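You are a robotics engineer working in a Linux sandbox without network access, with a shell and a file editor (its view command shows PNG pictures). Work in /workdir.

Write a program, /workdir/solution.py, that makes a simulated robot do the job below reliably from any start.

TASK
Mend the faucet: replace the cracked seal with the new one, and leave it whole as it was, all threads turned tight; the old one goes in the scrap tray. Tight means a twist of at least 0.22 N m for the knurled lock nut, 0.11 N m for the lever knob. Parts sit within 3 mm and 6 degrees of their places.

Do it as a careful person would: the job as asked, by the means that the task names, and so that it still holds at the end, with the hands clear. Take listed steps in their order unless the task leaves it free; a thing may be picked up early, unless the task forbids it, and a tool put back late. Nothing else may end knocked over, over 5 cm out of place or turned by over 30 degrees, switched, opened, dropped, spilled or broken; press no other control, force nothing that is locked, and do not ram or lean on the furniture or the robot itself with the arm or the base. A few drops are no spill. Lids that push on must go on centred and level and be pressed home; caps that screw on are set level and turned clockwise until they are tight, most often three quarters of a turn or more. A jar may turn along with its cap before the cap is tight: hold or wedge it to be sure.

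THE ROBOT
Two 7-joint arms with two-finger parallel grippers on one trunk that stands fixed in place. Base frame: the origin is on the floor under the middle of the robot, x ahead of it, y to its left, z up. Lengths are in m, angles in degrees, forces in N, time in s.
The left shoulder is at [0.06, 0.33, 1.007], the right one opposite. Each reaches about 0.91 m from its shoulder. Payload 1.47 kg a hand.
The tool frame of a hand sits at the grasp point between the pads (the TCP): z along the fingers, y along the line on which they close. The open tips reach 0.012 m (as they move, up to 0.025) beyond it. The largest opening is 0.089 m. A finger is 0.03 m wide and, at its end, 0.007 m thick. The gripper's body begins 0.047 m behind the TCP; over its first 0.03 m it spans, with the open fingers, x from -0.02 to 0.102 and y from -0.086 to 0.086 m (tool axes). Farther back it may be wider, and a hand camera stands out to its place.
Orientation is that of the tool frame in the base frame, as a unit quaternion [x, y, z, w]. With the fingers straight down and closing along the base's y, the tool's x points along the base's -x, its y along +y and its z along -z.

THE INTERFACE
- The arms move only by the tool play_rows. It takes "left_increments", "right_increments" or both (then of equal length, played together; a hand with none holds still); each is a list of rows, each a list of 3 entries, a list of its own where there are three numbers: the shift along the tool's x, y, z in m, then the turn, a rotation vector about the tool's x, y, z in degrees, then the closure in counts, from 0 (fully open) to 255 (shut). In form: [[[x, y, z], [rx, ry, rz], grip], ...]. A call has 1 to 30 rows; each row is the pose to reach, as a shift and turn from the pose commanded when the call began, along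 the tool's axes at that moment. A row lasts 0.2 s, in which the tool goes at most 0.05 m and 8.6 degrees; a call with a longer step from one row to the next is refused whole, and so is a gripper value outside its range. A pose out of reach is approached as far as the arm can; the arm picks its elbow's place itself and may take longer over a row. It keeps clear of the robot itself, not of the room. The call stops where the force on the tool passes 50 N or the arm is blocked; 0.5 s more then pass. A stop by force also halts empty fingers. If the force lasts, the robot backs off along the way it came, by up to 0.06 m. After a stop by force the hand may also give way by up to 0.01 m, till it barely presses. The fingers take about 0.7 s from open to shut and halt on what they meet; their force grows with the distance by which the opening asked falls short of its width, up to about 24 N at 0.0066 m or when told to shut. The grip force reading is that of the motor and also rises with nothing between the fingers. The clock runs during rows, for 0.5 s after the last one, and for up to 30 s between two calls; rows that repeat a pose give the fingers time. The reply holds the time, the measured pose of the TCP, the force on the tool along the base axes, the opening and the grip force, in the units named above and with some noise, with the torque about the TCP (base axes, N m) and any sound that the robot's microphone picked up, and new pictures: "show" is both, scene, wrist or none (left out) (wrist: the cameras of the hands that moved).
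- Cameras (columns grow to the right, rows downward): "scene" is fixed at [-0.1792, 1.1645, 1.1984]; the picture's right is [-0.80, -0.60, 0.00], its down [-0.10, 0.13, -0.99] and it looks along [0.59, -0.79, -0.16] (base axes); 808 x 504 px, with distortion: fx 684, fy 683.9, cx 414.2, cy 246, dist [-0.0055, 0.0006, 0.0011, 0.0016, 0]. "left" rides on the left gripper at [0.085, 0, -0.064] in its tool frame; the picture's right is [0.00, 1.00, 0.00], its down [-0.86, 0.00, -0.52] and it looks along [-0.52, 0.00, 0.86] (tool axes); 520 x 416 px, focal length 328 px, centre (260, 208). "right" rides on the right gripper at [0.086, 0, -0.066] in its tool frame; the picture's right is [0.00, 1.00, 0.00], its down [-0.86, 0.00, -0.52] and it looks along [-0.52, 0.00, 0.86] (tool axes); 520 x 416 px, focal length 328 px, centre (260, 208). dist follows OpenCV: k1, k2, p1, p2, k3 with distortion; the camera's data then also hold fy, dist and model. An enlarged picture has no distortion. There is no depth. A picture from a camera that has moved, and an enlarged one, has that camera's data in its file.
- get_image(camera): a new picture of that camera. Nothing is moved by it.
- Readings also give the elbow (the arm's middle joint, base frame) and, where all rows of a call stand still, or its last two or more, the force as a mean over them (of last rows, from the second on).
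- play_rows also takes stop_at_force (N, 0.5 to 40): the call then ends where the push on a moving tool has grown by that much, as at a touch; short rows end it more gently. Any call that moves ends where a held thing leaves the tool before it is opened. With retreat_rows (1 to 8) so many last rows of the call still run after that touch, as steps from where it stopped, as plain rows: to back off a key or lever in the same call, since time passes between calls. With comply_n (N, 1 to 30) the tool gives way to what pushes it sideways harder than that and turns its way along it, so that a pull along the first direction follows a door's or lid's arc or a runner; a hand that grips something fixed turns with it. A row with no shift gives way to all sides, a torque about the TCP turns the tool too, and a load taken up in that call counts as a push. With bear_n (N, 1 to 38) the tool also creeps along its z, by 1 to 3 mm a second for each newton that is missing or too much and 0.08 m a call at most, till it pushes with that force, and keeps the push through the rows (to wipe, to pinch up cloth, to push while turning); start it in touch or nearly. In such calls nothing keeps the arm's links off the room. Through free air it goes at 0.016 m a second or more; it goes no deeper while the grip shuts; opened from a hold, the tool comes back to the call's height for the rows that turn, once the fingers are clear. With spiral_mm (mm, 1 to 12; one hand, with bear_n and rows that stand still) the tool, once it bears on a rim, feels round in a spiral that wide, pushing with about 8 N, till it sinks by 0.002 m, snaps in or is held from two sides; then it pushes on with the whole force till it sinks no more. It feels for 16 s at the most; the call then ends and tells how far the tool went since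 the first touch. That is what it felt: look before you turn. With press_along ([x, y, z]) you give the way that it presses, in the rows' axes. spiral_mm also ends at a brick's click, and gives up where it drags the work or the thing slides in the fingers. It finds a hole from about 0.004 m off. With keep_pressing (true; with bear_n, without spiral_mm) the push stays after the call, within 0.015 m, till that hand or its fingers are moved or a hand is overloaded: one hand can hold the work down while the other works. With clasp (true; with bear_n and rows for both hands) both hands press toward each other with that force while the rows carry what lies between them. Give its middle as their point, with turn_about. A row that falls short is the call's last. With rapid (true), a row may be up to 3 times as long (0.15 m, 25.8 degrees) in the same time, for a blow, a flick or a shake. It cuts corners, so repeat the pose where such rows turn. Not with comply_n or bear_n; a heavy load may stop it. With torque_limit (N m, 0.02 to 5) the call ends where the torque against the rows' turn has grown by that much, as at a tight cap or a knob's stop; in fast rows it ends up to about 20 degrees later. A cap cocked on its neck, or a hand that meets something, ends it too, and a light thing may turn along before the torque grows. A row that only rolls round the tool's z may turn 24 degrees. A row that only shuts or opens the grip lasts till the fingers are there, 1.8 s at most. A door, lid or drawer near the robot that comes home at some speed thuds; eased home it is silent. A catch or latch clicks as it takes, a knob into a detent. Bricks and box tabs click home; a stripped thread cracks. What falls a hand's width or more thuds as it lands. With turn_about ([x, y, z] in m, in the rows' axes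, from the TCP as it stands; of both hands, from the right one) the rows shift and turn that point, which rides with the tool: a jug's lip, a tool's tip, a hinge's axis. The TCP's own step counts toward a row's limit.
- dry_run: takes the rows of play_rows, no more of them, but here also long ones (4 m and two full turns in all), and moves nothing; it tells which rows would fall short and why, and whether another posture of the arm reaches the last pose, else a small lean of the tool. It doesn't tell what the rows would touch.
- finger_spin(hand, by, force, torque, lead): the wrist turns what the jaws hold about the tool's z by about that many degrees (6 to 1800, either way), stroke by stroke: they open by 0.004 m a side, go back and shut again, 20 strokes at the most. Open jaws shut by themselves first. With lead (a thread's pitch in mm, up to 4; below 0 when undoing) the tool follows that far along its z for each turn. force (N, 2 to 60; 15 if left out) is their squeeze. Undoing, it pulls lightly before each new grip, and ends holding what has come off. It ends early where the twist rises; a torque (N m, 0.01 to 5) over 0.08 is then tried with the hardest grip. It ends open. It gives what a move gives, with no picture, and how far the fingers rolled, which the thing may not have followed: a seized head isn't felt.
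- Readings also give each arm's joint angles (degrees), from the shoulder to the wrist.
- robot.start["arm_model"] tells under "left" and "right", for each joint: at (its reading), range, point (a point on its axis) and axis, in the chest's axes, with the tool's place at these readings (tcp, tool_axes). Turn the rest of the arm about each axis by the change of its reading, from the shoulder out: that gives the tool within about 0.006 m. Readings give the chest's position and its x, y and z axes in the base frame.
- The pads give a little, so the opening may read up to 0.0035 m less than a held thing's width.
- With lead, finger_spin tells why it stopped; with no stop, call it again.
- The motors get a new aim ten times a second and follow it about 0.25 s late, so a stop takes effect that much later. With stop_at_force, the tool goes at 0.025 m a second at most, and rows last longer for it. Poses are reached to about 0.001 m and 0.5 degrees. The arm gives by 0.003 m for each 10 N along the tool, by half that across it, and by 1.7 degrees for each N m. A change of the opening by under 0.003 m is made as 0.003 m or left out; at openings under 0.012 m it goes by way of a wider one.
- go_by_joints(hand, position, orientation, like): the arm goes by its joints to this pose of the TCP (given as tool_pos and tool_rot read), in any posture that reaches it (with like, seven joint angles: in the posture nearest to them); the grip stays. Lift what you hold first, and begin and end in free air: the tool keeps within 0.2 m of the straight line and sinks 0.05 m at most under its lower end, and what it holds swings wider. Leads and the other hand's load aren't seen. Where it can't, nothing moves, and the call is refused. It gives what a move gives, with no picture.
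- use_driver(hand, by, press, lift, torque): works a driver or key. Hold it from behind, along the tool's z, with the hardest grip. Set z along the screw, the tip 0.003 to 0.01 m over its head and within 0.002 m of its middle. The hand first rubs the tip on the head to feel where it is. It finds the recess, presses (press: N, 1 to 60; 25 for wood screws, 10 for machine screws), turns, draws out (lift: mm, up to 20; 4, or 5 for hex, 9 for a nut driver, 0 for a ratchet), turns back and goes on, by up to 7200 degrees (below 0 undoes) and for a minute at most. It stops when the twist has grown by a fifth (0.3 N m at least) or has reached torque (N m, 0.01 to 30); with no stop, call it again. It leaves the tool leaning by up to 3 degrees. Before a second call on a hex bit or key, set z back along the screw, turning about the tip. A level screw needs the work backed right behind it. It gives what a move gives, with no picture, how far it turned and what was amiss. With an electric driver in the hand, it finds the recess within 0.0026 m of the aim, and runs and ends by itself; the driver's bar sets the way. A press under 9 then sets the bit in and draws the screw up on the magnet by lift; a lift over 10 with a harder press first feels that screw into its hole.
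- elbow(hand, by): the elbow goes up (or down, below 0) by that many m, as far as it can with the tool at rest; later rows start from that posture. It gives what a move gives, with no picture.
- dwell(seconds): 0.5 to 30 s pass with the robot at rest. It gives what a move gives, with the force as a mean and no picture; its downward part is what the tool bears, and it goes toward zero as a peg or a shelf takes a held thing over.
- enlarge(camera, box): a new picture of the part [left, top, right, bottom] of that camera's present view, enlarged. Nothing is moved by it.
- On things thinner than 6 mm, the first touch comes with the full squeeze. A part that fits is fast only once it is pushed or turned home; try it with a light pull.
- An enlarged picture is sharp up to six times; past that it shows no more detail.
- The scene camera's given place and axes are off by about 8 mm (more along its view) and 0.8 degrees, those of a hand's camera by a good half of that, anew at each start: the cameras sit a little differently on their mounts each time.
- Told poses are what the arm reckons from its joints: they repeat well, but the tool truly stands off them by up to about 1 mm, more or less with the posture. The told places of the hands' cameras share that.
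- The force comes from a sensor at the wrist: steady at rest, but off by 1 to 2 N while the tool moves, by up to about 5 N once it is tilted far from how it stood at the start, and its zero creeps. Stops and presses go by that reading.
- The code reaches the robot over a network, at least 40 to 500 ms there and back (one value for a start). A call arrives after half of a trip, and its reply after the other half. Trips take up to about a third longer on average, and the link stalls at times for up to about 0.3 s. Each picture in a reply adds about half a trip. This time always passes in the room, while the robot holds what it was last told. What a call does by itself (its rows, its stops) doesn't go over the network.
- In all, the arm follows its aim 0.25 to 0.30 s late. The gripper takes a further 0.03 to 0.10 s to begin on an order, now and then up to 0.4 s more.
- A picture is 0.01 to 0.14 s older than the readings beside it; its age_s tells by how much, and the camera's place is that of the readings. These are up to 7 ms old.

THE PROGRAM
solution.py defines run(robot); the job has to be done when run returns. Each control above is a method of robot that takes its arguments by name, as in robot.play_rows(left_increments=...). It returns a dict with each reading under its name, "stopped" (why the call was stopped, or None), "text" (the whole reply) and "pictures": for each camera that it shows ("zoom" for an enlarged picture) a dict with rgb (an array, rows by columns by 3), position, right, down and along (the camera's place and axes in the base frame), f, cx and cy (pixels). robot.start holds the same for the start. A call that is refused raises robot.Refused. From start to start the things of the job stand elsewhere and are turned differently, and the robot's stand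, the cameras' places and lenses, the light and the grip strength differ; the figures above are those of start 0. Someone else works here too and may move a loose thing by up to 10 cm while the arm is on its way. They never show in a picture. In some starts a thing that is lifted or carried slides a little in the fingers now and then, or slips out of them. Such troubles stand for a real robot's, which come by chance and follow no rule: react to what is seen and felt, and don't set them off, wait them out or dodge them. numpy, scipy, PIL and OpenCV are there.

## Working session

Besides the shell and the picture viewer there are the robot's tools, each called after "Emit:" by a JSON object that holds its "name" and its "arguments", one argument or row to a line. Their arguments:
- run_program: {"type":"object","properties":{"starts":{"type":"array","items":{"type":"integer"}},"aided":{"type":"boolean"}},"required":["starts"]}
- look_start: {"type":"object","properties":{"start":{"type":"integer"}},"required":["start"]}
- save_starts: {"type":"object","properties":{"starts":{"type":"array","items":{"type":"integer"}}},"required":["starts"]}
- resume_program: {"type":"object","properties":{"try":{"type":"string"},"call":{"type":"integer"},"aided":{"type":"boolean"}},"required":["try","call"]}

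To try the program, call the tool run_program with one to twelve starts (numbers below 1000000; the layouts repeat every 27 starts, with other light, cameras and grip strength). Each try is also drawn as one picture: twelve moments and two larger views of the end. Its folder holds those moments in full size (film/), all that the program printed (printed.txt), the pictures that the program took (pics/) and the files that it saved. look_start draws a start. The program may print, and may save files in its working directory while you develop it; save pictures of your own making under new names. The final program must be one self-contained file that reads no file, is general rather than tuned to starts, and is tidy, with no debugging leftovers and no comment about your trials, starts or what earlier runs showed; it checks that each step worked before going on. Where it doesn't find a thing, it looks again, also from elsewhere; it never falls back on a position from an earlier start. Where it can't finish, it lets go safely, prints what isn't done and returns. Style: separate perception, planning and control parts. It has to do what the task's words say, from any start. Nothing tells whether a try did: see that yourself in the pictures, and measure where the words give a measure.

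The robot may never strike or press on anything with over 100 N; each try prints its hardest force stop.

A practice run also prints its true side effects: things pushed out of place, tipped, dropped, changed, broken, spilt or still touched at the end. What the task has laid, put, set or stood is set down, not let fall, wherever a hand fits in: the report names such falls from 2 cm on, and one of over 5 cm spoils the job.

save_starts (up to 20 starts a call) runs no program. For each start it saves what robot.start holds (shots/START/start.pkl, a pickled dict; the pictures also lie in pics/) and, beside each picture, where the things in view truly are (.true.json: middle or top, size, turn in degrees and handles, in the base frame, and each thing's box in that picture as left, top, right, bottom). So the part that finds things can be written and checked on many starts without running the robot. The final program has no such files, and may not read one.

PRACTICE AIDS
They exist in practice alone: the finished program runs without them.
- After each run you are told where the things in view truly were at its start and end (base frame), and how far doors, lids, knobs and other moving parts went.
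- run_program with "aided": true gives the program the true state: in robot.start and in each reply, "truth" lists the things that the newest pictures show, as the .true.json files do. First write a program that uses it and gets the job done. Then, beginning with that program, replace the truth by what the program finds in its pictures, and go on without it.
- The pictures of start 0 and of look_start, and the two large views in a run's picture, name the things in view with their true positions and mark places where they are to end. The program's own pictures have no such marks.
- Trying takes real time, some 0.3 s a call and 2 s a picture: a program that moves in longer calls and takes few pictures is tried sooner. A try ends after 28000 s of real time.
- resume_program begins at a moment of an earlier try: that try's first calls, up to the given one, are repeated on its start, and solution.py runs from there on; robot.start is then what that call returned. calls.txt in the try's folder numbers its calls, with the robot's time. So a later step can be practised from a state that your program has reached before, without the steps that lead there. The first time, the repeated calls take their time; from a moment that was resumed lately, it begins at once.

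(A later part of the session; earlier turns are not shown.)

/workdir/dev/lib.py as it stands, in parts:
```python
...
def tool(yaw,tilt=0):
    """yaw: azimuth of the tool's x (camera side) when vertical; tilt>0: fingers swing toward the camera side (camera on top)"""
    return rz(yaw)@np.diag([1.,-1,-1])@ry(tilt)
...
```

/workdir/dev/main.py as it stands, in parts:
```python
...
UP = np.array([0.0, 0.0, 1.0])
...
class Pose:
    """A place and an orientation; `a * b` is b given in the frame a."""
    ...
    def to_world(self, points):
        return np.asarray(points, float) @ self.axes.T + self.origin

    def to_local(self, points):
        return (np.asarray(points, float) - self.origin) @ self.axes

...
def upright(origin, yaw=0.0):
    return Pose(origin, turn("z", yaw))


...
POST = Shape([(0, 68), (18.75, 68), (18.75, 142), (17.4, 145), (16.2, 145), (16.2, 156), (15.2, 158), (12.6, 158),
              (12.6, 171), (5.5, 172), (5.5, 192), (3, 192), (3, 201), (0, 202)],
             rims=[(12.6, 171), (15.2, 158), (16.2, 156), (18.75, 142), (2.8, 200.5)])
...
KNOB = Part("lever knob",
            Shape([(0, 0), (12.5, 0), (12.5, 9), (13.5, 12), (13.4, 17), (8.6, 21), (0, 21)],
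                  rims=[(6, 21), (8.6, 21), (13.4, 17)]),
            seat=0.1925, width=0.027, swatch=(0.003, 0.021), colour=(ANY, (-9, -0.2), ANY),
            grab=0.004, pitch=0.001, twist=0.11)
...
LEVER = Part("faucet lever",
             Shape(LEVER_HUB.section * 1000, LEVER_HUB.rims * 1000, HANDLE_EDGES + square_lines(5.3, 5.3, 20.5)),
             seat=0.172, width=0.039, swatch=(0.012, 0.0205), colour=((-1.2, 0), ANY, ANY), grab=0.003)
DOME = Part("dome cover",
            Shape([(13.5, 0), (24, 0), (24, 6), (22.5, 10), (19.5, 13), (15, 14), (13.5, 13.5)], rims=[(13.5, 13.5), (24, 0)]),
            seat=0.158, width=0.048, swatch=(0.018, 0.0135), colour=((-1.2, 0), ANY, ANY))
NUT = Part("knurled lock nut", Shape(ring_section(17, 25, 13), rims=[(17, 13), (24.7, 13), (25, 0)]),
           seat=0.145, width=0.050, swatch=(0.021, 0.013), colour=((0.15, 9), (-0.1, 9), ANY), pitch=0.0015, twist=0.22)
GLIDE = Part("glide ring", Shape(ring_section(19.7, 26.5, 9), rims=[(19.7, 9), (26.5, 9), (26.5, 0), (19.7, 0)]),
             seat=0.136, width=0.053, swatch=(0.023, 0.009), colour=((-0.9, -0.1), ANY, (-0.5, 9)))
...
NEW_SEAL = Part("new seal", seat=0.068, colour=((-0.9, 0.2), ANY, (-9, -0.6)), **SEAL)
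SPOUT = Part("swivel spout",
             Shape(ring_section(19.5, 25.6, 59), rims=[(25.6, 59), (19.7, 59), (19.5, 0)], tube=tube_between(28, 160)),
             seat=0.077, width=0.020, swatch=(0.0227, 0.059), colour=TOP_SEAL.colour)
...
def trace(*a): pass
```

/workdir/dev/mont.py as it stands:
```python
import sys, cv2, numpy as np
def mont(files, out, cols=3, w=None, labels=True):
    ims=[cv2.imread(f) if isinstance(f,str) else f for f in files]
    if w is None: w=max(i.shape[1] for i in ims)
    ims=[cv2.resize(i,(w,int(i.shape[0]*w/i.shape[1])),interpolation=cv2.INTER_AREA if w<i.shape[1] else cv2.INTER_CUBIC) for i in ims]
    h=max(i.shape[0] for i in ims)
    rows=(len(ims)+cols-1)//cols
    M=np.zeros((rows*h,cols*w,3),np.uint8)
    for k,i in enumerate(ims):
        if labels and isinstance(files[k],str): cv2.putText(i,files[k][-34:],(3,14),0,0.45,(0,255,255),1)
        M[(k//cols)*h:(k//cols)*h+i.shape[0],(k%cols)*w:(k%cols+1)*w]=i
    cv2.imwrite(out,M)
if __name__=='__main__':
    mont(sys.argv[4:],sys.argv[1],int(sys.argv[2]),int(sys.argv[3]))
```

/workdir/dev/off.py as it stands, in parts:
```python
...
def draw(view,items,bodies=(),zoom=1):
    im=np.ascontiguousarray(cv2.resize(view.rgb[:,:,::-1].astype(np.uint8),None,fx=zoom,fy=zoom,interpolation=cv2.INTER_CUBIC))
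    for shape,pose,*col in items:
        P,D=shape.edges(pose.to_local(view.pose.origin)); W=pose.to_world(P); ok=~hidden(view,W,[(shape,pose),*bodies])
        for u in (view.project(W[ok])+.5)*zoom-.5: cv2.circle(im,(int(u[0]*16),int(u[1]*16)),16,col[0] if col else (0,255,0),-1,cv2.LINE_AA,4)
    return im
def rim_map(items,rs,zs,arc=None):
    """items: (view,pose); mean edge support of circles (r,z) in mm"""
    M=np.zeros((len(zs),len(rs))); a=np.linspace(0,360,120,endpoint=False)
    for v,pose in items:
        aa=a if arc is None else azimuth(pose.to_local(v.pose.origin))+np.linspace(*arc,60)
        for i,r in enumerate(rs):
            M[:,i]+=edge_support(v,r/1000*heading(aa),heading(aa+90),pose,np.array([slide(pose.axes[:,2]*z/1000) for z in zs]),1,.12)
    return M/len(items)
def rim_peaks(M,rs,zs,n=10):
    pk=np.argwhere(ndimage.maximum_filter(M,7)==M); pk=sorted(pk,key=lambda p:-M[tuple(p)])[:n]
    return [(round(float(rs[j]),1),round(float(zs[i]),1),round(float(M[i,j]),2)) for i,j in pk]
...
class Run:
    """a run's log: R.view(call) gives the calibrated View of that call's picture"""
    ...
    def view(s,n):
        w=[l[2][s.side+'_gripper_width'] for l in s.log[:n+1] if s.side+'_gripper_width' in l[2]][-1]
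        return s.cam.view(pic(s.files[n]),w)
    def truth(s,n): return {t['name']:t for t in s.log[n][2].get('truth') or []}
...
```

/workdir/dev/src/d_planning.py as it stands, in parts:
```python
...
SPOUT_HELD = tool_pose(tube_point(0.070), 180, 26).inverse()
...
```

```bash
cd /workdir/runs/039_start6; sed -n '/put back the knurled/,$p' trace.txt | grep -v -E "\] (at |grip (knurled|lever knob))" | cut -c1-170 | head -120
```

```text
[649 1310s] ===== put back the knurled lock nut
[655 1321s] lying knurled lock nut <[0.6786 0.4077 0.7402] yaw 113.0 lean 0.0> 0.3879 True [ 0.6807  0.4791 -0.4249]
[658 1328s] table touch 0.1313
      TRUE knurled lock nut [0.679 0.408 0.747] yaw 23.0 tilt 0
[662 1334s] held knurled lock nut [0.003  0.     0.0218] change [-0.6576 -2.1529  1.8376] [-0.9  0.2 -0. ] 0.5927 world <[0.6808 0.4078 0.7421] yaw 113.0 lean 0.9>
      TRUE knurled lock nut [0.68  0.408 0.796] yaw 23.0 tilt 0
[665 1338s] held knurled lock nut [ 0.0028 -0.      0.0219] change [-0.5508 -1.978   1.6871] [-0.6  0.2 -0. ] 0.6593 world <[0.6816 0.4086 0.7915] yaw 113.1 lean 0.6>
      TRUE knurled lock nut [0.67  0.16  0.961] yaw 60.0 tilt 0
[671 1350s] held knurled lock nut [ 0.0027 -0.      0.0219] change [-0.5272 -1.9417  1.6965] [-0.6  0.2 -0. ] 0.5456 world <[0.6714 0.1619 0.9561] yaw 150.0 lean 0.5>
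[672 1358s] lowered knurled lock nut [0. 0. 0.] 9.131 [-0.2  1.   0.1]
[673 1377s] spin 360 7.5 [0.6701 0.1605 0.9159] -111.1 
[677 1408s] spin 360 6 [0.6696 0.1602 0.9162] -111 
[681 1438s] spin 360 4.5 [0.6698 0.16   0.9139] -111.2 
[685 1469s] spin 360 3 [0.6695 0.1599 0.9126] -111.1 
[689 1500s] spin 360 1.5 [0.6698 0.1601 0.9109] -110.8 
      STOP[693] the twist at the wrist rose to the torque asked for
[693 1537s] spin 308 0.2167 [0.6698 0.1601 0.9094] -54.5 the twist at the wrist rose to the torque asked for
[700 1552s] twist 0.06 27.41
[702 1555s] twist 0.23 25.07
[704 1558s] twist 0.43 24.49
      TRUE new seal [0.67  0.16  0.812] yaw -119.0 tilt 180
      TRUE swivel spout [0.639 0.237 0.868] yaw -69.0 tilt 0
      TRUE blue top seal [0.67  0.159 0.871] yaw -90.0 tilt 0
      TRUE glide ring [0.67  0.159 0.88 ] yaw -121.0 tilt 0
      TRUE knurled lock nut [0.67  0.16  0.891] yaw 62.0 tilt 0
[709 1566s] on post knurled lock nut [ 1.38   -0.0873  2.442 ] 0.45 [ 0.6457  0.4836 -0.2921]
[713 1572s] spout yaw 111.7 0.5779
[713 1572s] spout error 1.656
[713 1572s] ===== put back the dome cover
[718 1582s] lying dome cover <[0.517  0.2484 0.7402] yaw -24.9 lean 0.0> 0.5278 True [-0.376  -0.1191 -0.6042]
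[722 1591s] table touch -0.007492
[725 1596s] grip dome cover 0.05 [-0.7  0.8  0. ]
      TRUE dome cover [0.518 0.247 0.747] yaw -115.0 tilt 0
[726 1596s] held dome cover [0.0041 0.0004 0.0221] change [ 3.7809 -1.4744  2.5246] [-0.8 -2.9  0. ] 0.4467 world <[0.5198 0.2454 0.7427] yaw -24.9 lean 3.0>
      TRUE dome cover [0.518 0.247 0.797] yaw -115.0 tilt 0
[728 1599s] held dome cover [ 0.0041 -0.0004  0.0221] change [ 3.9583 -0.6823  2.5597] [-0.7 -2.6  0. ] 0.4486 world <[0.5198 0.2462 0.7925] yaw -24.9 lean 2.7>
      TRUE dome cover [0.671 0.16  0.962] yaw -90.0 tilt 0
[735 1612s] held dome cover [ 0.0042 -0.0003  0.0222] change [ 4.0488 -0.8333  2.4412] [-0.9 -3.4  0. ] 0.4695 world <[0.674  0.1593 0.9566] yaw -0.2 lean 3.8>
[736 1618s] lowered dome cover [0. 0. 0.] 11.89 [ 0.   1.1 -0.3]
[739 1623s] lowered dome cover [0.8 0.  0. ] 10.59 [-0.3  0.7 -0.4]
[742 1629s] lowered dome cover [-0.8  0.   0. ] 1.892 [-0.2  0.7 -0.1]
      TRUE dome cover [0.67  0.16  0.905] yaw -90.0 tilt 0
[748 1637s] on post dome cover [ 1.38   -0.1728  1.3307] 0.4652 [-0.3859 -0.1284 -0.3814]
[748 1637s] ===== put back the faucet lever
[755 1650s] lying faucet lever <[0.5026 0.0559 0.7402] yaw -76.8 lean 0.0> 0.5225 True [-0.3689 -0.0992  0.3104]
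[758 1658s] table touch -0.0006491
[760 1661s] grip faucet lever 0.0388 [-0.2  0.2  0. ]
      TRUE faucet lever [0.509 0.025 0.751] yaw -77.0 tilt 0
[761 1661s] held faucet lever [-0.0003 -0.      0.0269] change [-0.1695  0.0027 -0.3174] [-0.  -0.1  0. ] 0.5787 world <[0.5021 0.056  0.7399] yaw -76.8 lean 0.1>
      TRUE faucet lever [0.51  0.025 0.802] yaw -77.0 tilt 0
[763 1664s] held faucet lever [-0.0006  0.0001  0.0271] change [-0.4959 -0.1066 -0.4908] [ 0.   0.1 -0. ] 0.5371 world <[0.5022 0.0567 0.79  ] yaw -76.7 lean 0.2>
      TRUE faucet lever [0.67  0.128 0.967] yaw -90.0 tilt 0
[771 1679s] held faucet lever [-0.0004 -0.      0.027 ] change [-0.3056  0.0119 -0.3502] [ 0.   0.1 -0. ] 0.5138 world <[0.6697 0.1604 0.9547] yaw -89.1 lean 0.1>
[772 1685s] lowered faucet lever [0. 0. 0.] -0.09869 [-0.2  0.3  0. ]
      TRUE faucet lever [0.671 0.128 0.923] yaw -89.0 tilt 0
[778 1693s] on post faucet lever [ 0.1193  0.1852 -0.8303] 0.4995 [-0.4082 -0.1288 -0.2945]
[778 1693s] ===== put back the lever knob
[784 1704s] lying lever knob <[0.5183 0.153  0.7402] yaw 84.2 lean 0.0> 0.462 True [ 0.6787 -1.0049 -0.8572]
[787 1713s] table touch 0.005267
      TRUE lever knob [0.519 0.152 0.751] yaw 174.0 tilt 0
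[790 1716s] held lever knob [-0.0002  0.0001  0.0291] change [ 0.0172  0.2504 -0.4605] [-0.  0. -0.] 0.5575 world <[0.5181 0.1529 0.7397] yaw 84.2 lean 0.0>
      TRUE lever knob [0.519 0.152 0.801] yaw 174.0 tilt 0
[792 1718s] held lever knob [-0.001   0.      0.0297] change [ 0.2592  1.083  -1.0923] [ 0.5 -0.1  0. ] 0.5376 world <[0.5174 0.1534 0.7892] yaw 84.2 lean 0.5>
      TRUE lever knob [0.671 0.16  0.965] yaw -120.0 tilt 0
[798 1731s] held lever knob [0.0004 0.0001 0.0285] change [-0.2001 -0.3187  0.1018] [ 0. -0.  0.] 0.4839 world <[0.6708 0.1606 0.9553] yaw 150.2 lean 0.2>
[799 1734s] lowered lever knob [0. 0. 0.] 6.105 [0.3 0.5 0.5]
[800 1754s] spin 360 4.8 [0.6698 0.1605 0.9659] -111.9 
[804 1784s] spin 360 3.8 [0.6697 0.1599 0.9653] -112.1 
[808 1814s] spin 360 2.8 [0.6696 0.1602 0.9646] -112.2 
[812 1845s] spin 360 1.8 [0.6696 0.1598 0.9634] -112.5 
[816 1876s] spin 360 0.8 [0.6697 0.1603 0.9624] -112.3 
      STOP[820] the twist at the wrist rose to the torque asked for
[820 1914s] spin 308 0 [0.67   0.1602 0.9617] -53.4 the twist at the wrist rose to the torque asked for
[828 1930s] twist 0.12 27.41
[830 1932s] twist 0.09 26.49
[832 1935s] twist 0.12 26.02
[834 1938s] twist 0.25 25.07
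      TRUE lever knob [0.67  0.16  0.943] yaw -121.0 tilt 0
[839 1945s] on post lever knob [-0.6161  0.3543 -0.597 ] 0.5008 [ 0.6213 -0.9641 -0.8712]
```

```bash
cd /workdir/runs/039_start1; sed -n '/put back the spout/,$p' trace.txt | grep -v -E "\] (at |grip (knurled|lever knob))|TRUE blue" | cut -c1-190 | head -48
```

```text
[625 1001s] ===== put back the spout and its top seal
[628 1006s] post [ 0.2545 -0.209   0.    ] 0.5568
[634 1014s] spout <[0.7657 0.3086 0.7499] yaw 109.0 lean 0.0> 0.5802
[637 1019s] grip swivel spout 0.0205 [0.3 0.8 0.2]
      TRUE swivel spout [0.738 0.389 0.802] yaw -71.0 tilt 1
[638 1019s] held swivel spout [ 0.0385 -0.0001  0.077 ] change [ 1.6328 -0.1186 -0.5596] [-0.   0.4 -0. ] 0.5355 world <[0.7655 0.3096 0.7516] yaw 109.0 lean 0.5>
      TRUE swivel spout [0.738 0.39  0.871] yaw -71.0 tilt 1
[640 1024s] held swivel spout [ 0.0352 -0.0002  0.0751] change [ 3.8199 -0.0882  0.2625] [-0. -4. -0.] 0.5649 world <[0.7646 0.3141 0.8215] yaw 109.0 lean 3.6>
      TRUE swivel spout [0.638 0.236 1.007] yaw -67.0 tilt 5
[645 1032s] held swivel spout [ 0.0382 -0.0003  0.077 ] change [-3.6221 -0.0549 -0.1504] [0.  3.7 0. ] 0.5538 world <[0.6722 0.1563 0.9624] yaw 113.0 lean 3.7>
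[645 1032s] lower spout 0.9624 [0. 0. 0.] [ 0.1  1.  -2.4]
      TRUE swivel spout [0.638 0.236 0.94 ] yaw -67.0 tilt 1
[648 1038s] held swivel spout [ 0.0395 -0.0003  0.0778] change [-1.4273 -0.0176 -0.1271] [0.  1.5 0. ] 0.6229 world <[0.6709 0.1569 0.8887] yaw 112.9 lean 1.3>
[648 1038s] lower spout 0.8887 [0. 0. 0.] [ 0.5  0.5 -2.8]
      TRUE swivel spout [0.638 0.236 0.929] yaw -67.0 tilt 1
[651 1044s] held swivel spout [ 0.0393 -0.0003  0.0777] change [0.212  0.0118 0.0138] [-0.  -0.2 -0. ] 0.6963 world <[0.6704 0.1587 0.8756] yaw 112.9 lean 0.4>
[651 1044s] lower spout 0.8756 [0. 0. 0.] [-0.1  0.9 -2.8]
      TRUE swivel spout [0.638 0.236 0.881] yaw -67.0 tilt 0
[654 1051s] held swivel spout [ 0.0384 -0.0005  0.0767] change [ 1.2521 -0.1974  0.5032] [-0.  -0.3  0. ] 0.6106 world <[0.67   0.1608 0.8284] yaw 113.0 lean 0.7>
[654 1051s] lower spout 0.8284 [0. 0. 0.] [ 0.1  1.7 -2.7]
      TRUE swivel spout [0.638 0.237 0.882] yaw -67.0 tilt 0
[657 1054s] held swivel spout [ 0.0383 -0.0005  0.0765] change [ 0.1061 -0.0035  0.1566] [ 0.  -0.1 -0. ] 0.6198 world <[0.67   0.1605 0.8297] yaw 112.8 lean 0.8>
[657 1054s] lower spout 0.8297 [0. 0. 0.] [-0.5  3.1 -2.7]
      TRUE swivel spout [0.638 0.236 0.882] yaw -67.0 tilt 0
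[660 1056s] held swivel spout [ 0.0403 -0.0005  0.0778] change [-2.3195 -0.0494 -0.315 ] [ 0.   2.5 -0. ] 0.628 world <[0.6711 0.1583 0.8297] yaw 112.8 lean 1.8>
[660 1056s] lower spout 0.8297 [0. 0. 0.] [-0.4  2.  -2.7]
      TRUE swivel spout [0.638 0.236 0.884] yaw -67.0 tilt 1
[663 1060s] held swivel spout [ 0.0415 -0.0005  0.077 ] change [-0.7801  0.0517  1.2079] [-0.   1.2  0. ] 0.6126 world <[0.671  0.159  0.8313] yaw 113.1 lean 0.9>
[663 1060s] lower spout 0.8313 [0. 0. 0.] [-0.6  1.8 -2.3]
      TRUE swivel spout [0.638 0.236 0.885] yaw -67.0 tilt 1
[666 1063s] held swivel spout [ 0.0427 -0.0006  0.0762] change [-0.841  -0.11    1.1307] [ 0.   1.2 -0. ] 0.6615 world <[0.6706 0.1598 0.8312] yaw 112.6 lean 0.2>
[666 1063s] lower spout 0.8312 [0. 0. 0.] [-1.4  2.8 -2.2]
      TRUE swivel spout [0.638 0.236 0.884] yaw -67.0 tilt 0
[669 1066s] held swivel spout [ 0.044  -0.0005  0.0754] change [-0.9391  0.0698  1.1889] [-0.   1.4 -0. ] 0.6499 world <[0.6708 0.1589 0.8316] yaw 112.8 lean 1.2>
[669 1066s] lower spout 0.8316 [0. 0. 0.] [-1.3  3.4 -2. ]
      TRUE swivel spout [0.638 0.236 0.885] yaw -67.0 tilt 1
[672 1069s] held swivel spout [ 0.0458 -0.0005  0.0747] change [-1.5167  0.0017  1.2382] [-0.   2.1 -0. ] 0.6414 world <[0.6707 0.1587 0.8324] yaw 113.0 lean 1.2>
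[672 1069s] lower spout 0.8324 [0. 0. 0.] [ 0.2  1.7 -3.1]
      TRUE swivel spout [0.638 0.236 0.888] yaw -67.0 tilt 1
[675 1073s] held swivel spout [ 0.0435 -0.0006  0.073 ] change [ 2.6713 -0.0791  1.0059] [-0.  -2.7  0. ] 0.6465 world <[0.6691 0.1625 0.8341] yaw 112.7 lean 3.3>
[675 1073s] lower spout 0.8341 [0. 0. 0.] [-0.6  2.  -3.1]
      TRUE swivel spout [0.638 0.237 0.883] yaw -67.0 tilt 1
[678 1076s] held swivel spout [ 0.0447 -0.0006  0.0738] change [-1.3723  0.0208 -0.3464] [ 0.   1.4 -0. ] 0.6417 world <[0.6705 0.1599 0.8319] yaw 112.9 lean 0.5>
[678 1076s] lower spout 0.8319 [0. 0. 0.] [-0.9  3.3 -2.6]
      TRUE swivel spout [0.638 0.236 0.884] yaw -67.0 tilt 0
[681 1079s] held swivel spout [ 0.0467 -0.0004  0.0742] change [-2.0715  0.1313  0.1939] [ 0.   2.3 -0. ] 0.6575 world <[0.6709 0.1584 0.832 ] yaw 113.1 lean 1.8>
[681 1079s] lower spout 0.832 [0. 0. 0.] [-0.4  1.9 -3. ]
      TRUE swivel spout [0.638 0.236 0.888] yaw -67.0 tilt 1
```

```bash
cd /workdir/runs; for d in 039_start3 039_start1; do echo $d; grep -E "lower spout|held swivel|=====.*spout|TRUE swivel" $d/trace.txt | awk '/TRUE/{t=$6" "$7" "$9" "$11} /held/{match($0,/world.*/); w=substr($0,RSTART+6); match($0,/\] [0-9.]+ world/); s=substr($0,RSTART+2,6)} /lower/{print $0, w, s, "T",t} /=====/{print}' | cut -c1-200 | head -44; done
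```

```text
039_start3
[330 574s] ===== set the spout and its top seal on the peg
[350 610s] lower spout 0.8252 [0. 0. 0.] [ 0.   0.5 -3.1] <[0.6037 0.2647 0.8252] yaw -145.0 lean 2.0> 0.6013 T 0.881] yaw tilt 
[353 613s] lower spout 0.8074 [0. 0. 0.] [-0.5  0.7 -3.1] <[0.6054 0.266  0.8074] yaw -145.1 lean 0.5> 0.6607 T 0.861] yaw tilt 
[356 618s] lower spout 0.7937 [0. 0. 0.] [-1.4  0.2 -2.5] <[0.6059 0.2667 0.7937] yaw -145.1 lean 0.6> 0.6136 T 0.847] yaw tilt 
[359 625s] lower spout 0.7514 [0. 0. 0.] [-1.3  0.3 -1.8] <[0.6047 0.2657 0.7514] yaw -145.0 lean 0.4> 0.5528 T 0.805] yaw tilt 
[479 824s] ===== put back the spout and its top seal
[500 857s] lower spout 0.9631 [0. 0. 0.] [-0.9  0.1 -2.9] <[0.6422 0.0948 0.9631] yaw 158.3 lean 2.4> 0.5862 T 1.015] yaw tilt 
[503 864s] lower spout 0.8875 [0. 0. 0.] [-0.8  0.1 -2.9] <[0.6461 0.092  0.8875] yaw 158.3 lean 2.3> 0.6462 T 0.937] yaw tilt 
[506 868s] lower spout 0.875 [0. 0. 0.] [-0.6  0.2 -3. ] <[0.6431 0.0927 0.875 ] yaw 158.3 lean 0.9> 0.7038 T 0.928] yaw tilt 
[509 876s] lower spout 0.8155 [0. 0. 0.] [-2.   0.7 -1.6] <[0.6421 0.0931 0.8155] yaw 158.1 lean 0.7> 0.6586 T 0.868] yaw tilt 
039_start1
[347 599s] ===== set the spout and its top seal on the peg
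[371 640s] lower spout 0.8261 [0. 0. 0.] [ 0.   0.5 -2.3] <[0.7642 0.3139 0.8261] yaw 109.9 lean 5.3> 0.5674 T 0.881] yaw tilt 
[375 644s] lower spout 0.8068 [0. 0. 0.] [ 0.2  0.8 -2.5] <[0.7663 0.306  0.8068] yaw 109.8 lean 2.2> 0.6168 T 0.855] yaw tilt 
[381 652s] lower spout 0.8061 [-0.2376  0.6585  0.    ] [ 0.   0.8 -2.5] <[0.7651 0.3089 0.8061] yaw 109.9 lean 0.6> 0.6801 T 0.859] yaw tilt 
[384 657s] lower spout 0.7938 [-0.2376  0.6585  0.    ] [ 0.   1.2 -2. ] <[0.7661 0.3076 0.7938] yaw 109.9 lean 1.3> 0.5718 T 0.847] yaw tilt 
[387 664s] lower spout 0.7525 [-0.2376  0.6585  0.    ] [-0.1  0.7 -2.5] <[0.7651 0.311  0.7525] yaw 109.8 lean 1.6> 0.5224 T 0.803] yaw tilt 
[625 1001s] ===== put back the spout and its top seal
[645 1032s] lower spout 0.9624 [0. 0. 0.] [ 0.1  1.  -2.4] <[0.6722 0.1563 0.9624] yaw 113.0 lean 3.7> 0.5538 T 1.007] yaw tilt 
[648 1038s] lower spout 0.8887 [0. 0. 0.] [ 0.5  0.5 -2.8] <[0.6709 0.1569 0.8887] yaw 112.9 lean 1.3> 0.6229 T 0.94 ] -67.0 1
[651 1044s] lower spout 0.8756 [0. 0. 0.] [-0.1  0.9 -2.8] <[0.6704 0.1587 0.8756] yaw 112.9 lean 0.4> 0.6963 T 0.929] yaw tilt 
[654 1051s] lower spout 0.8284 [0. 0. 0.] [ 0.1  1.7 -2.7] <[0.67   0.1608 0.8284] yaw 113.0 lean 0.7> 0.6106 T 0.881] yaw tilt 
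[657 1054s] lower spout 0.8297 [0. 0. 0.] [-0.5  3.1 -2.7] <[0.67   0.1605 0.8297] yaw 112.8 lean 0.8> 0.6198 T 0.882] yaw tilt 
[660 1056s] lower spout 0.8297 [0. 0. 0.] [-0.4  2.  -2.7] <[0.6711 0.1583 0.8297] yaw 112.8 lean 1.8> 0.628  T 0.882] yaw tilt 
[663 1060s] lower spout 0.8313 [0. 0. 0.] [-0.6  1.8 -2.3] <[0.671  0.159  0.8313] yaw 113.1 lean 0.9> 0.6126 T 0.884] yaw tilt 
[666 1063s] lower spout 0.8312 [0. 0. 0.] [-1.4  2.8 -2.2] <[0.6706 0.1598 0.8312] yaw 112.6 lean 0.2> 0.6615 T 0.885] yaw tilt 
[669 1066s] lower spout 0.8316 [0. 0. 0.] [-1.3  3.4 -2. ] <[0.6708 0.1589 0.8316] yaw 112.8 lean 1.2> 0.6499 T 0.884] yaw tilt 
[672 1069s] lower spout 0.8324 [0. 0. 0.] [ 0.2  1.7 -3.1] <[0.6707 0.1587 0.8324] yaw 113.0 lean 1.2> 0.6414 T 0.885] yaw tilt 
[675 1073s] lower spout 0.8341 [0. 0. 0.] [-0.6  2.  -3.1] <[0.6691 0.1625 0.8341] yaw 112.7 lean 3.3> 0.6465 T 0.888] yaw tilt 
[678 1076s] lower spout 0.8319 [0. 0. 0.] [-0.9  3.3 -2.6] <[0.6705 0.1599 0.8319] yaw 112.9 lean 0.5> 0.6417 T 0.883] yaw tilt 
[681 1079s] lower spout 0.832 [0. 0. 0.] [-0.4  1.9 -3. ] <[0.6709 0.1584 0.832 ] yaw 113.1 lean 1.8> 0.6575 T 0.884] yaw tilt 
[684 1082s] lower spout 0.8348 [0. 0. 0.] [-0.3  1.8 -3.5] <[0.6715 0.1572 0.8348] yaw 112.9 lean 2.9> 0.6626 T 0.888] yaw tilt 
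[687 1086s] lower spout 0.8378 [0. 0. 0.] [-1.5  3.6 -3.9] <[0.6706 0.1592 0.8378] yaw 112.8 lean 0.6> 0.648  T 0.892] yaw tilt 
[690 1089s] lower spout 0.8384 [0. 0. 0.] [-1.5  3.6 -3.5] <[0.6702 0.1605 0.8384] yaw 112.9 lean 0.9> 0.6548 T 0.893] yaw tilt 
[693 1091s] lower spout 0.8389 [0. 0. 0.] [-2.8  4.6 -2.8] <[0.6698 0.1604 0.8389] yaw 112.9 lean 1.0> 0.6418 T 0.892] yaw tilt 
[696 1094s] lower spout 0.8398 [0. 0. 0.] [-0.5  2.1 -3.3] <[0.6716 0.158  0.8398] yaw 112.9 lean 2.4> 0.6505 T 0.892] yaw tilt 
[699 1098s] lower spout 0.8409 [0. 0. 0.] [-0.3  1.6 -3.5] <[0.669  0.1623 0.8409] yaw 113.1 lean 3.5> 0.6518 T 0.895] yaw tilt 
[702 1100s] lower spout 0.8412 [0. 0. 0.] [-1.   2.8 -3. ] <[0.6711 0.1578 0.8412] yaw 112.5 lean 3.1> 0.645  T 0.891] yaw tilt 
[705 1104s] lower spout 0.8414 [0. 0. 0.] [-2.3  4.1 -3.1] <[0.6697 0.1607 0.8414] yaw 113.0 lean 1.8> 0.6504 T 0.896] yaw tilt 
[708 1107s] lower spout 0.8381 [0. 0. 0.] [-0.3  1.4 -3.6] <[0.6705 0.1593 0.8381] yaw 112.5 lean 0.6> 0.6521 T 0.89 ] -68.0 0
[711 1110s] lower spout 0.8386 [0. 0. 0.] [-1.9  2.7 -3. ] <[0.6704 0.1599 0.8386] yaw 113.0 lean 0.2> 0.6566 T 0.892] yaw tilt 
[714 1113s] lower spout 0.8385 [0. 0. 0.] [-1.7  3.2 -3. ] <[0.6702 0.1603 0.8385] yaw 113.0 lean 0.8> 0.6647 T 0.893] yaw tilt 
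```

```bash
cd /workdir/dev; cat > t1.py <<'E'
from off import *
ims=[]
def held(R,n,org,pitch):
    return Pose(org,SPOUT_HELD.axes)
for run,ns in (('039_start6',(318,596,599,610,613)),('039_start1',(645,654,675,699))):
    R=Run(run)
    txt=open(R.dir+'/trace.txt').read()
    for n in ns:
        v=R.view(n); m=re.search(rf'\[{n} \d+s\] held swivel spout \[(.*?)\].*world <\[(.*?)\] yaw (\S+) lean (\S+)>',txt)
        w=np.array(m[2].split(),float); t=R.truth(n)
        b=t['blue top seal']; s=t['swivel spout']
        p=upright(np.array(b['centre'])-UP*.0545,s['yaw']+180)
        im=draw(v,[(SPOUT.shape,p)],[(POST,Pose(R.foot))]); cv2.putText(im,f'{run} {n} {w} lean {m[4]} true {p.origin.round(4)} {s["tilt"]}',(3,14),0,.36,(0,255,255)); ims.append(im)
mont(ims,'m.png',3,520)
E
python3 t1.py
```

```text
(no output)
```

View /workdir/dev/m.png

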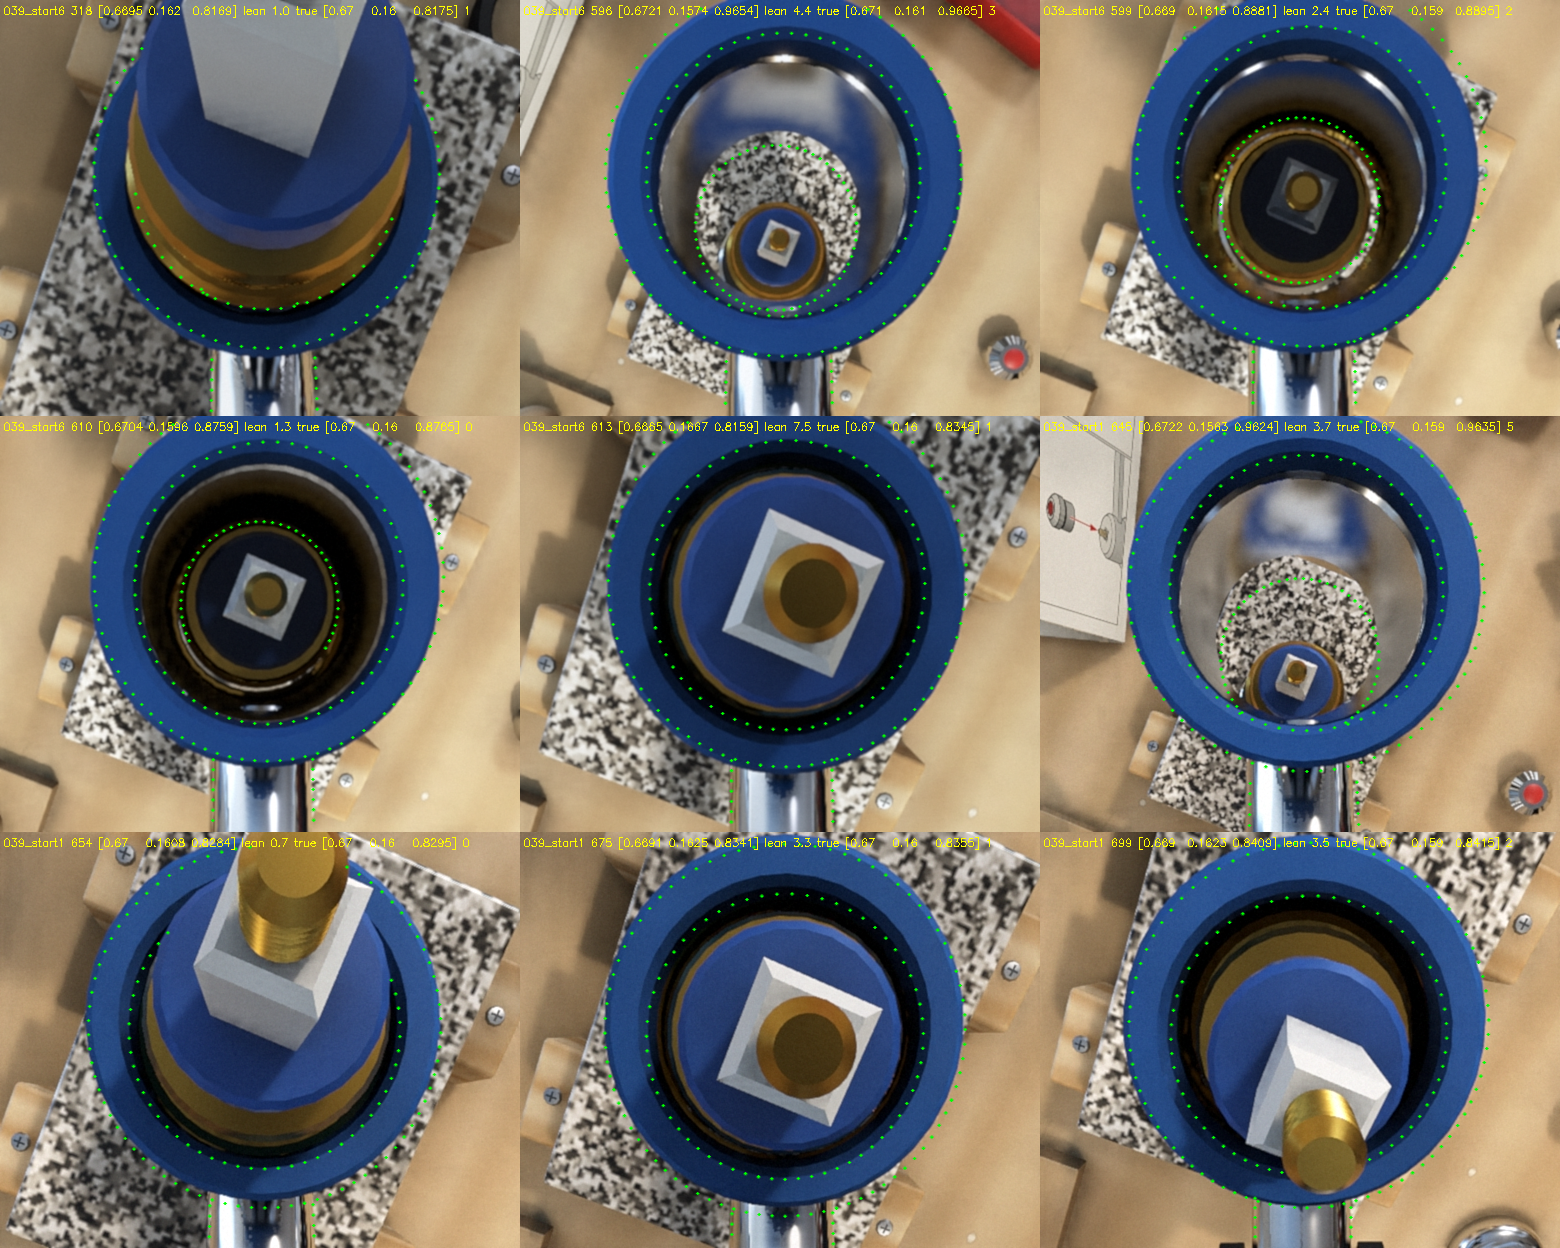

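```bash
cd /workdir/dev; cat > t1.py <<'E'
from off import *
runs=[Run('039_start6'),Run('039_start3'),Run('039_start1')]
ims=[]
for part in (KNOB,LEVER,DOME,NUT,GLIDE,NEW_SEAL):
    near=[];far=[]
    for R in runs:
        txt=open(R.dir+'/trace.txt').read().split('\n')
        last=None
        for i,l in enumerate(txt):
            m=re.match(rf'\[(\d+) \d+s\] lying {part.name} <\[(.*?)\] yaw (\S+) .*> (\S+) True',l)
            if m and int(m[1])>45: last=upright(np.array(m[2].split(),float),float(m[3])); far.append((R.view(int(m[1])),last))
            m=re.match(rf'\[(\d+) \d+s\] grip {part.name}',l)
            if m:
                n=int(m[1])+1
                if any(x.startswith(f'[{n} ') and 'held' in x for x in txt[i:i+9]):
                    v=R.view(n); p=last if v.tool.origin[2]<.8 else Pose(R.foot+UP*part.seat)
                    q=v.tool.to_local(p.origin); p=Pose(v.tool.to_world([q[0],0,q[2]]),p.axes)
                    near.append((v,p))
    rs=np.arange(4,29,.2); zs=np.arange(-2,24,.3)
    print(part.name,len(near),len(far))
    M=(rim_map(near,rs,zs)+rim_map(far,rs,zs))/2
    print('  ',rim_peaks(M,rs,zs,6))
    ims+=[draw(v,[(part.shape,p)]) for v,p in (near[0],near[-1],far[0])]
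mont(ims,'m.png',6,330)
E
python3 t1.py
```

```text
lever knob 8 17
   [(5.8, 21.1, 0.76), (8.8, 21.1, 0.47), (13.4, 16.9, 0.34), (7.2, 22.6, 0.32), (12.0, 0.4, 0.3), (13.2, 10.9, 0.22)]
faucet lever 5 6
   [(17.0, 20.5, 0.57), (19.8, 16.9, 0.38), (5.2, 20.5, 0.36), (20.0, 1.0, 0.21), (20.2, 13.0, 0.19), (20.2, 7.3, 0.15)]
dome cover 5 5
   [(13.0, 13.3, 0.52), (17.2, 14.8, 0.36), (25.0, 7.3, 0.34), (24.2, 9.1, 0.34), (23.0, 10.3, 0.32), (25.6, 3.4, 0.32)]
knurled lock nut 2 5
   [(17.0, 13.3, 0.67), (25.2, 13.3, 0.63), (17.0, 1.6, 0.4), (26.0, 1.0, 0.27), (13.8, 6.4, 0.24), (28.8, 8.8, 0.23)]
glide ring 5 5
   [(19.4, 8.2, 0.57), (26.8, 9.1, 0.52), (27.0, 1.6, 0.33), (17.8, 4.3, 0.31), (26.4, -0.5, 0.31), (28.8, 6.1, 0.29)]
new seal 11 19
   [(19.4, 8.5, 0.47), (25.4, 8.5, 0.44), (25.8, 3.1, 0.37), (25.2, 1.3, 0.35), (14.6, 3.1, 0.34), (18.8, 3.7, 0.32)]
```

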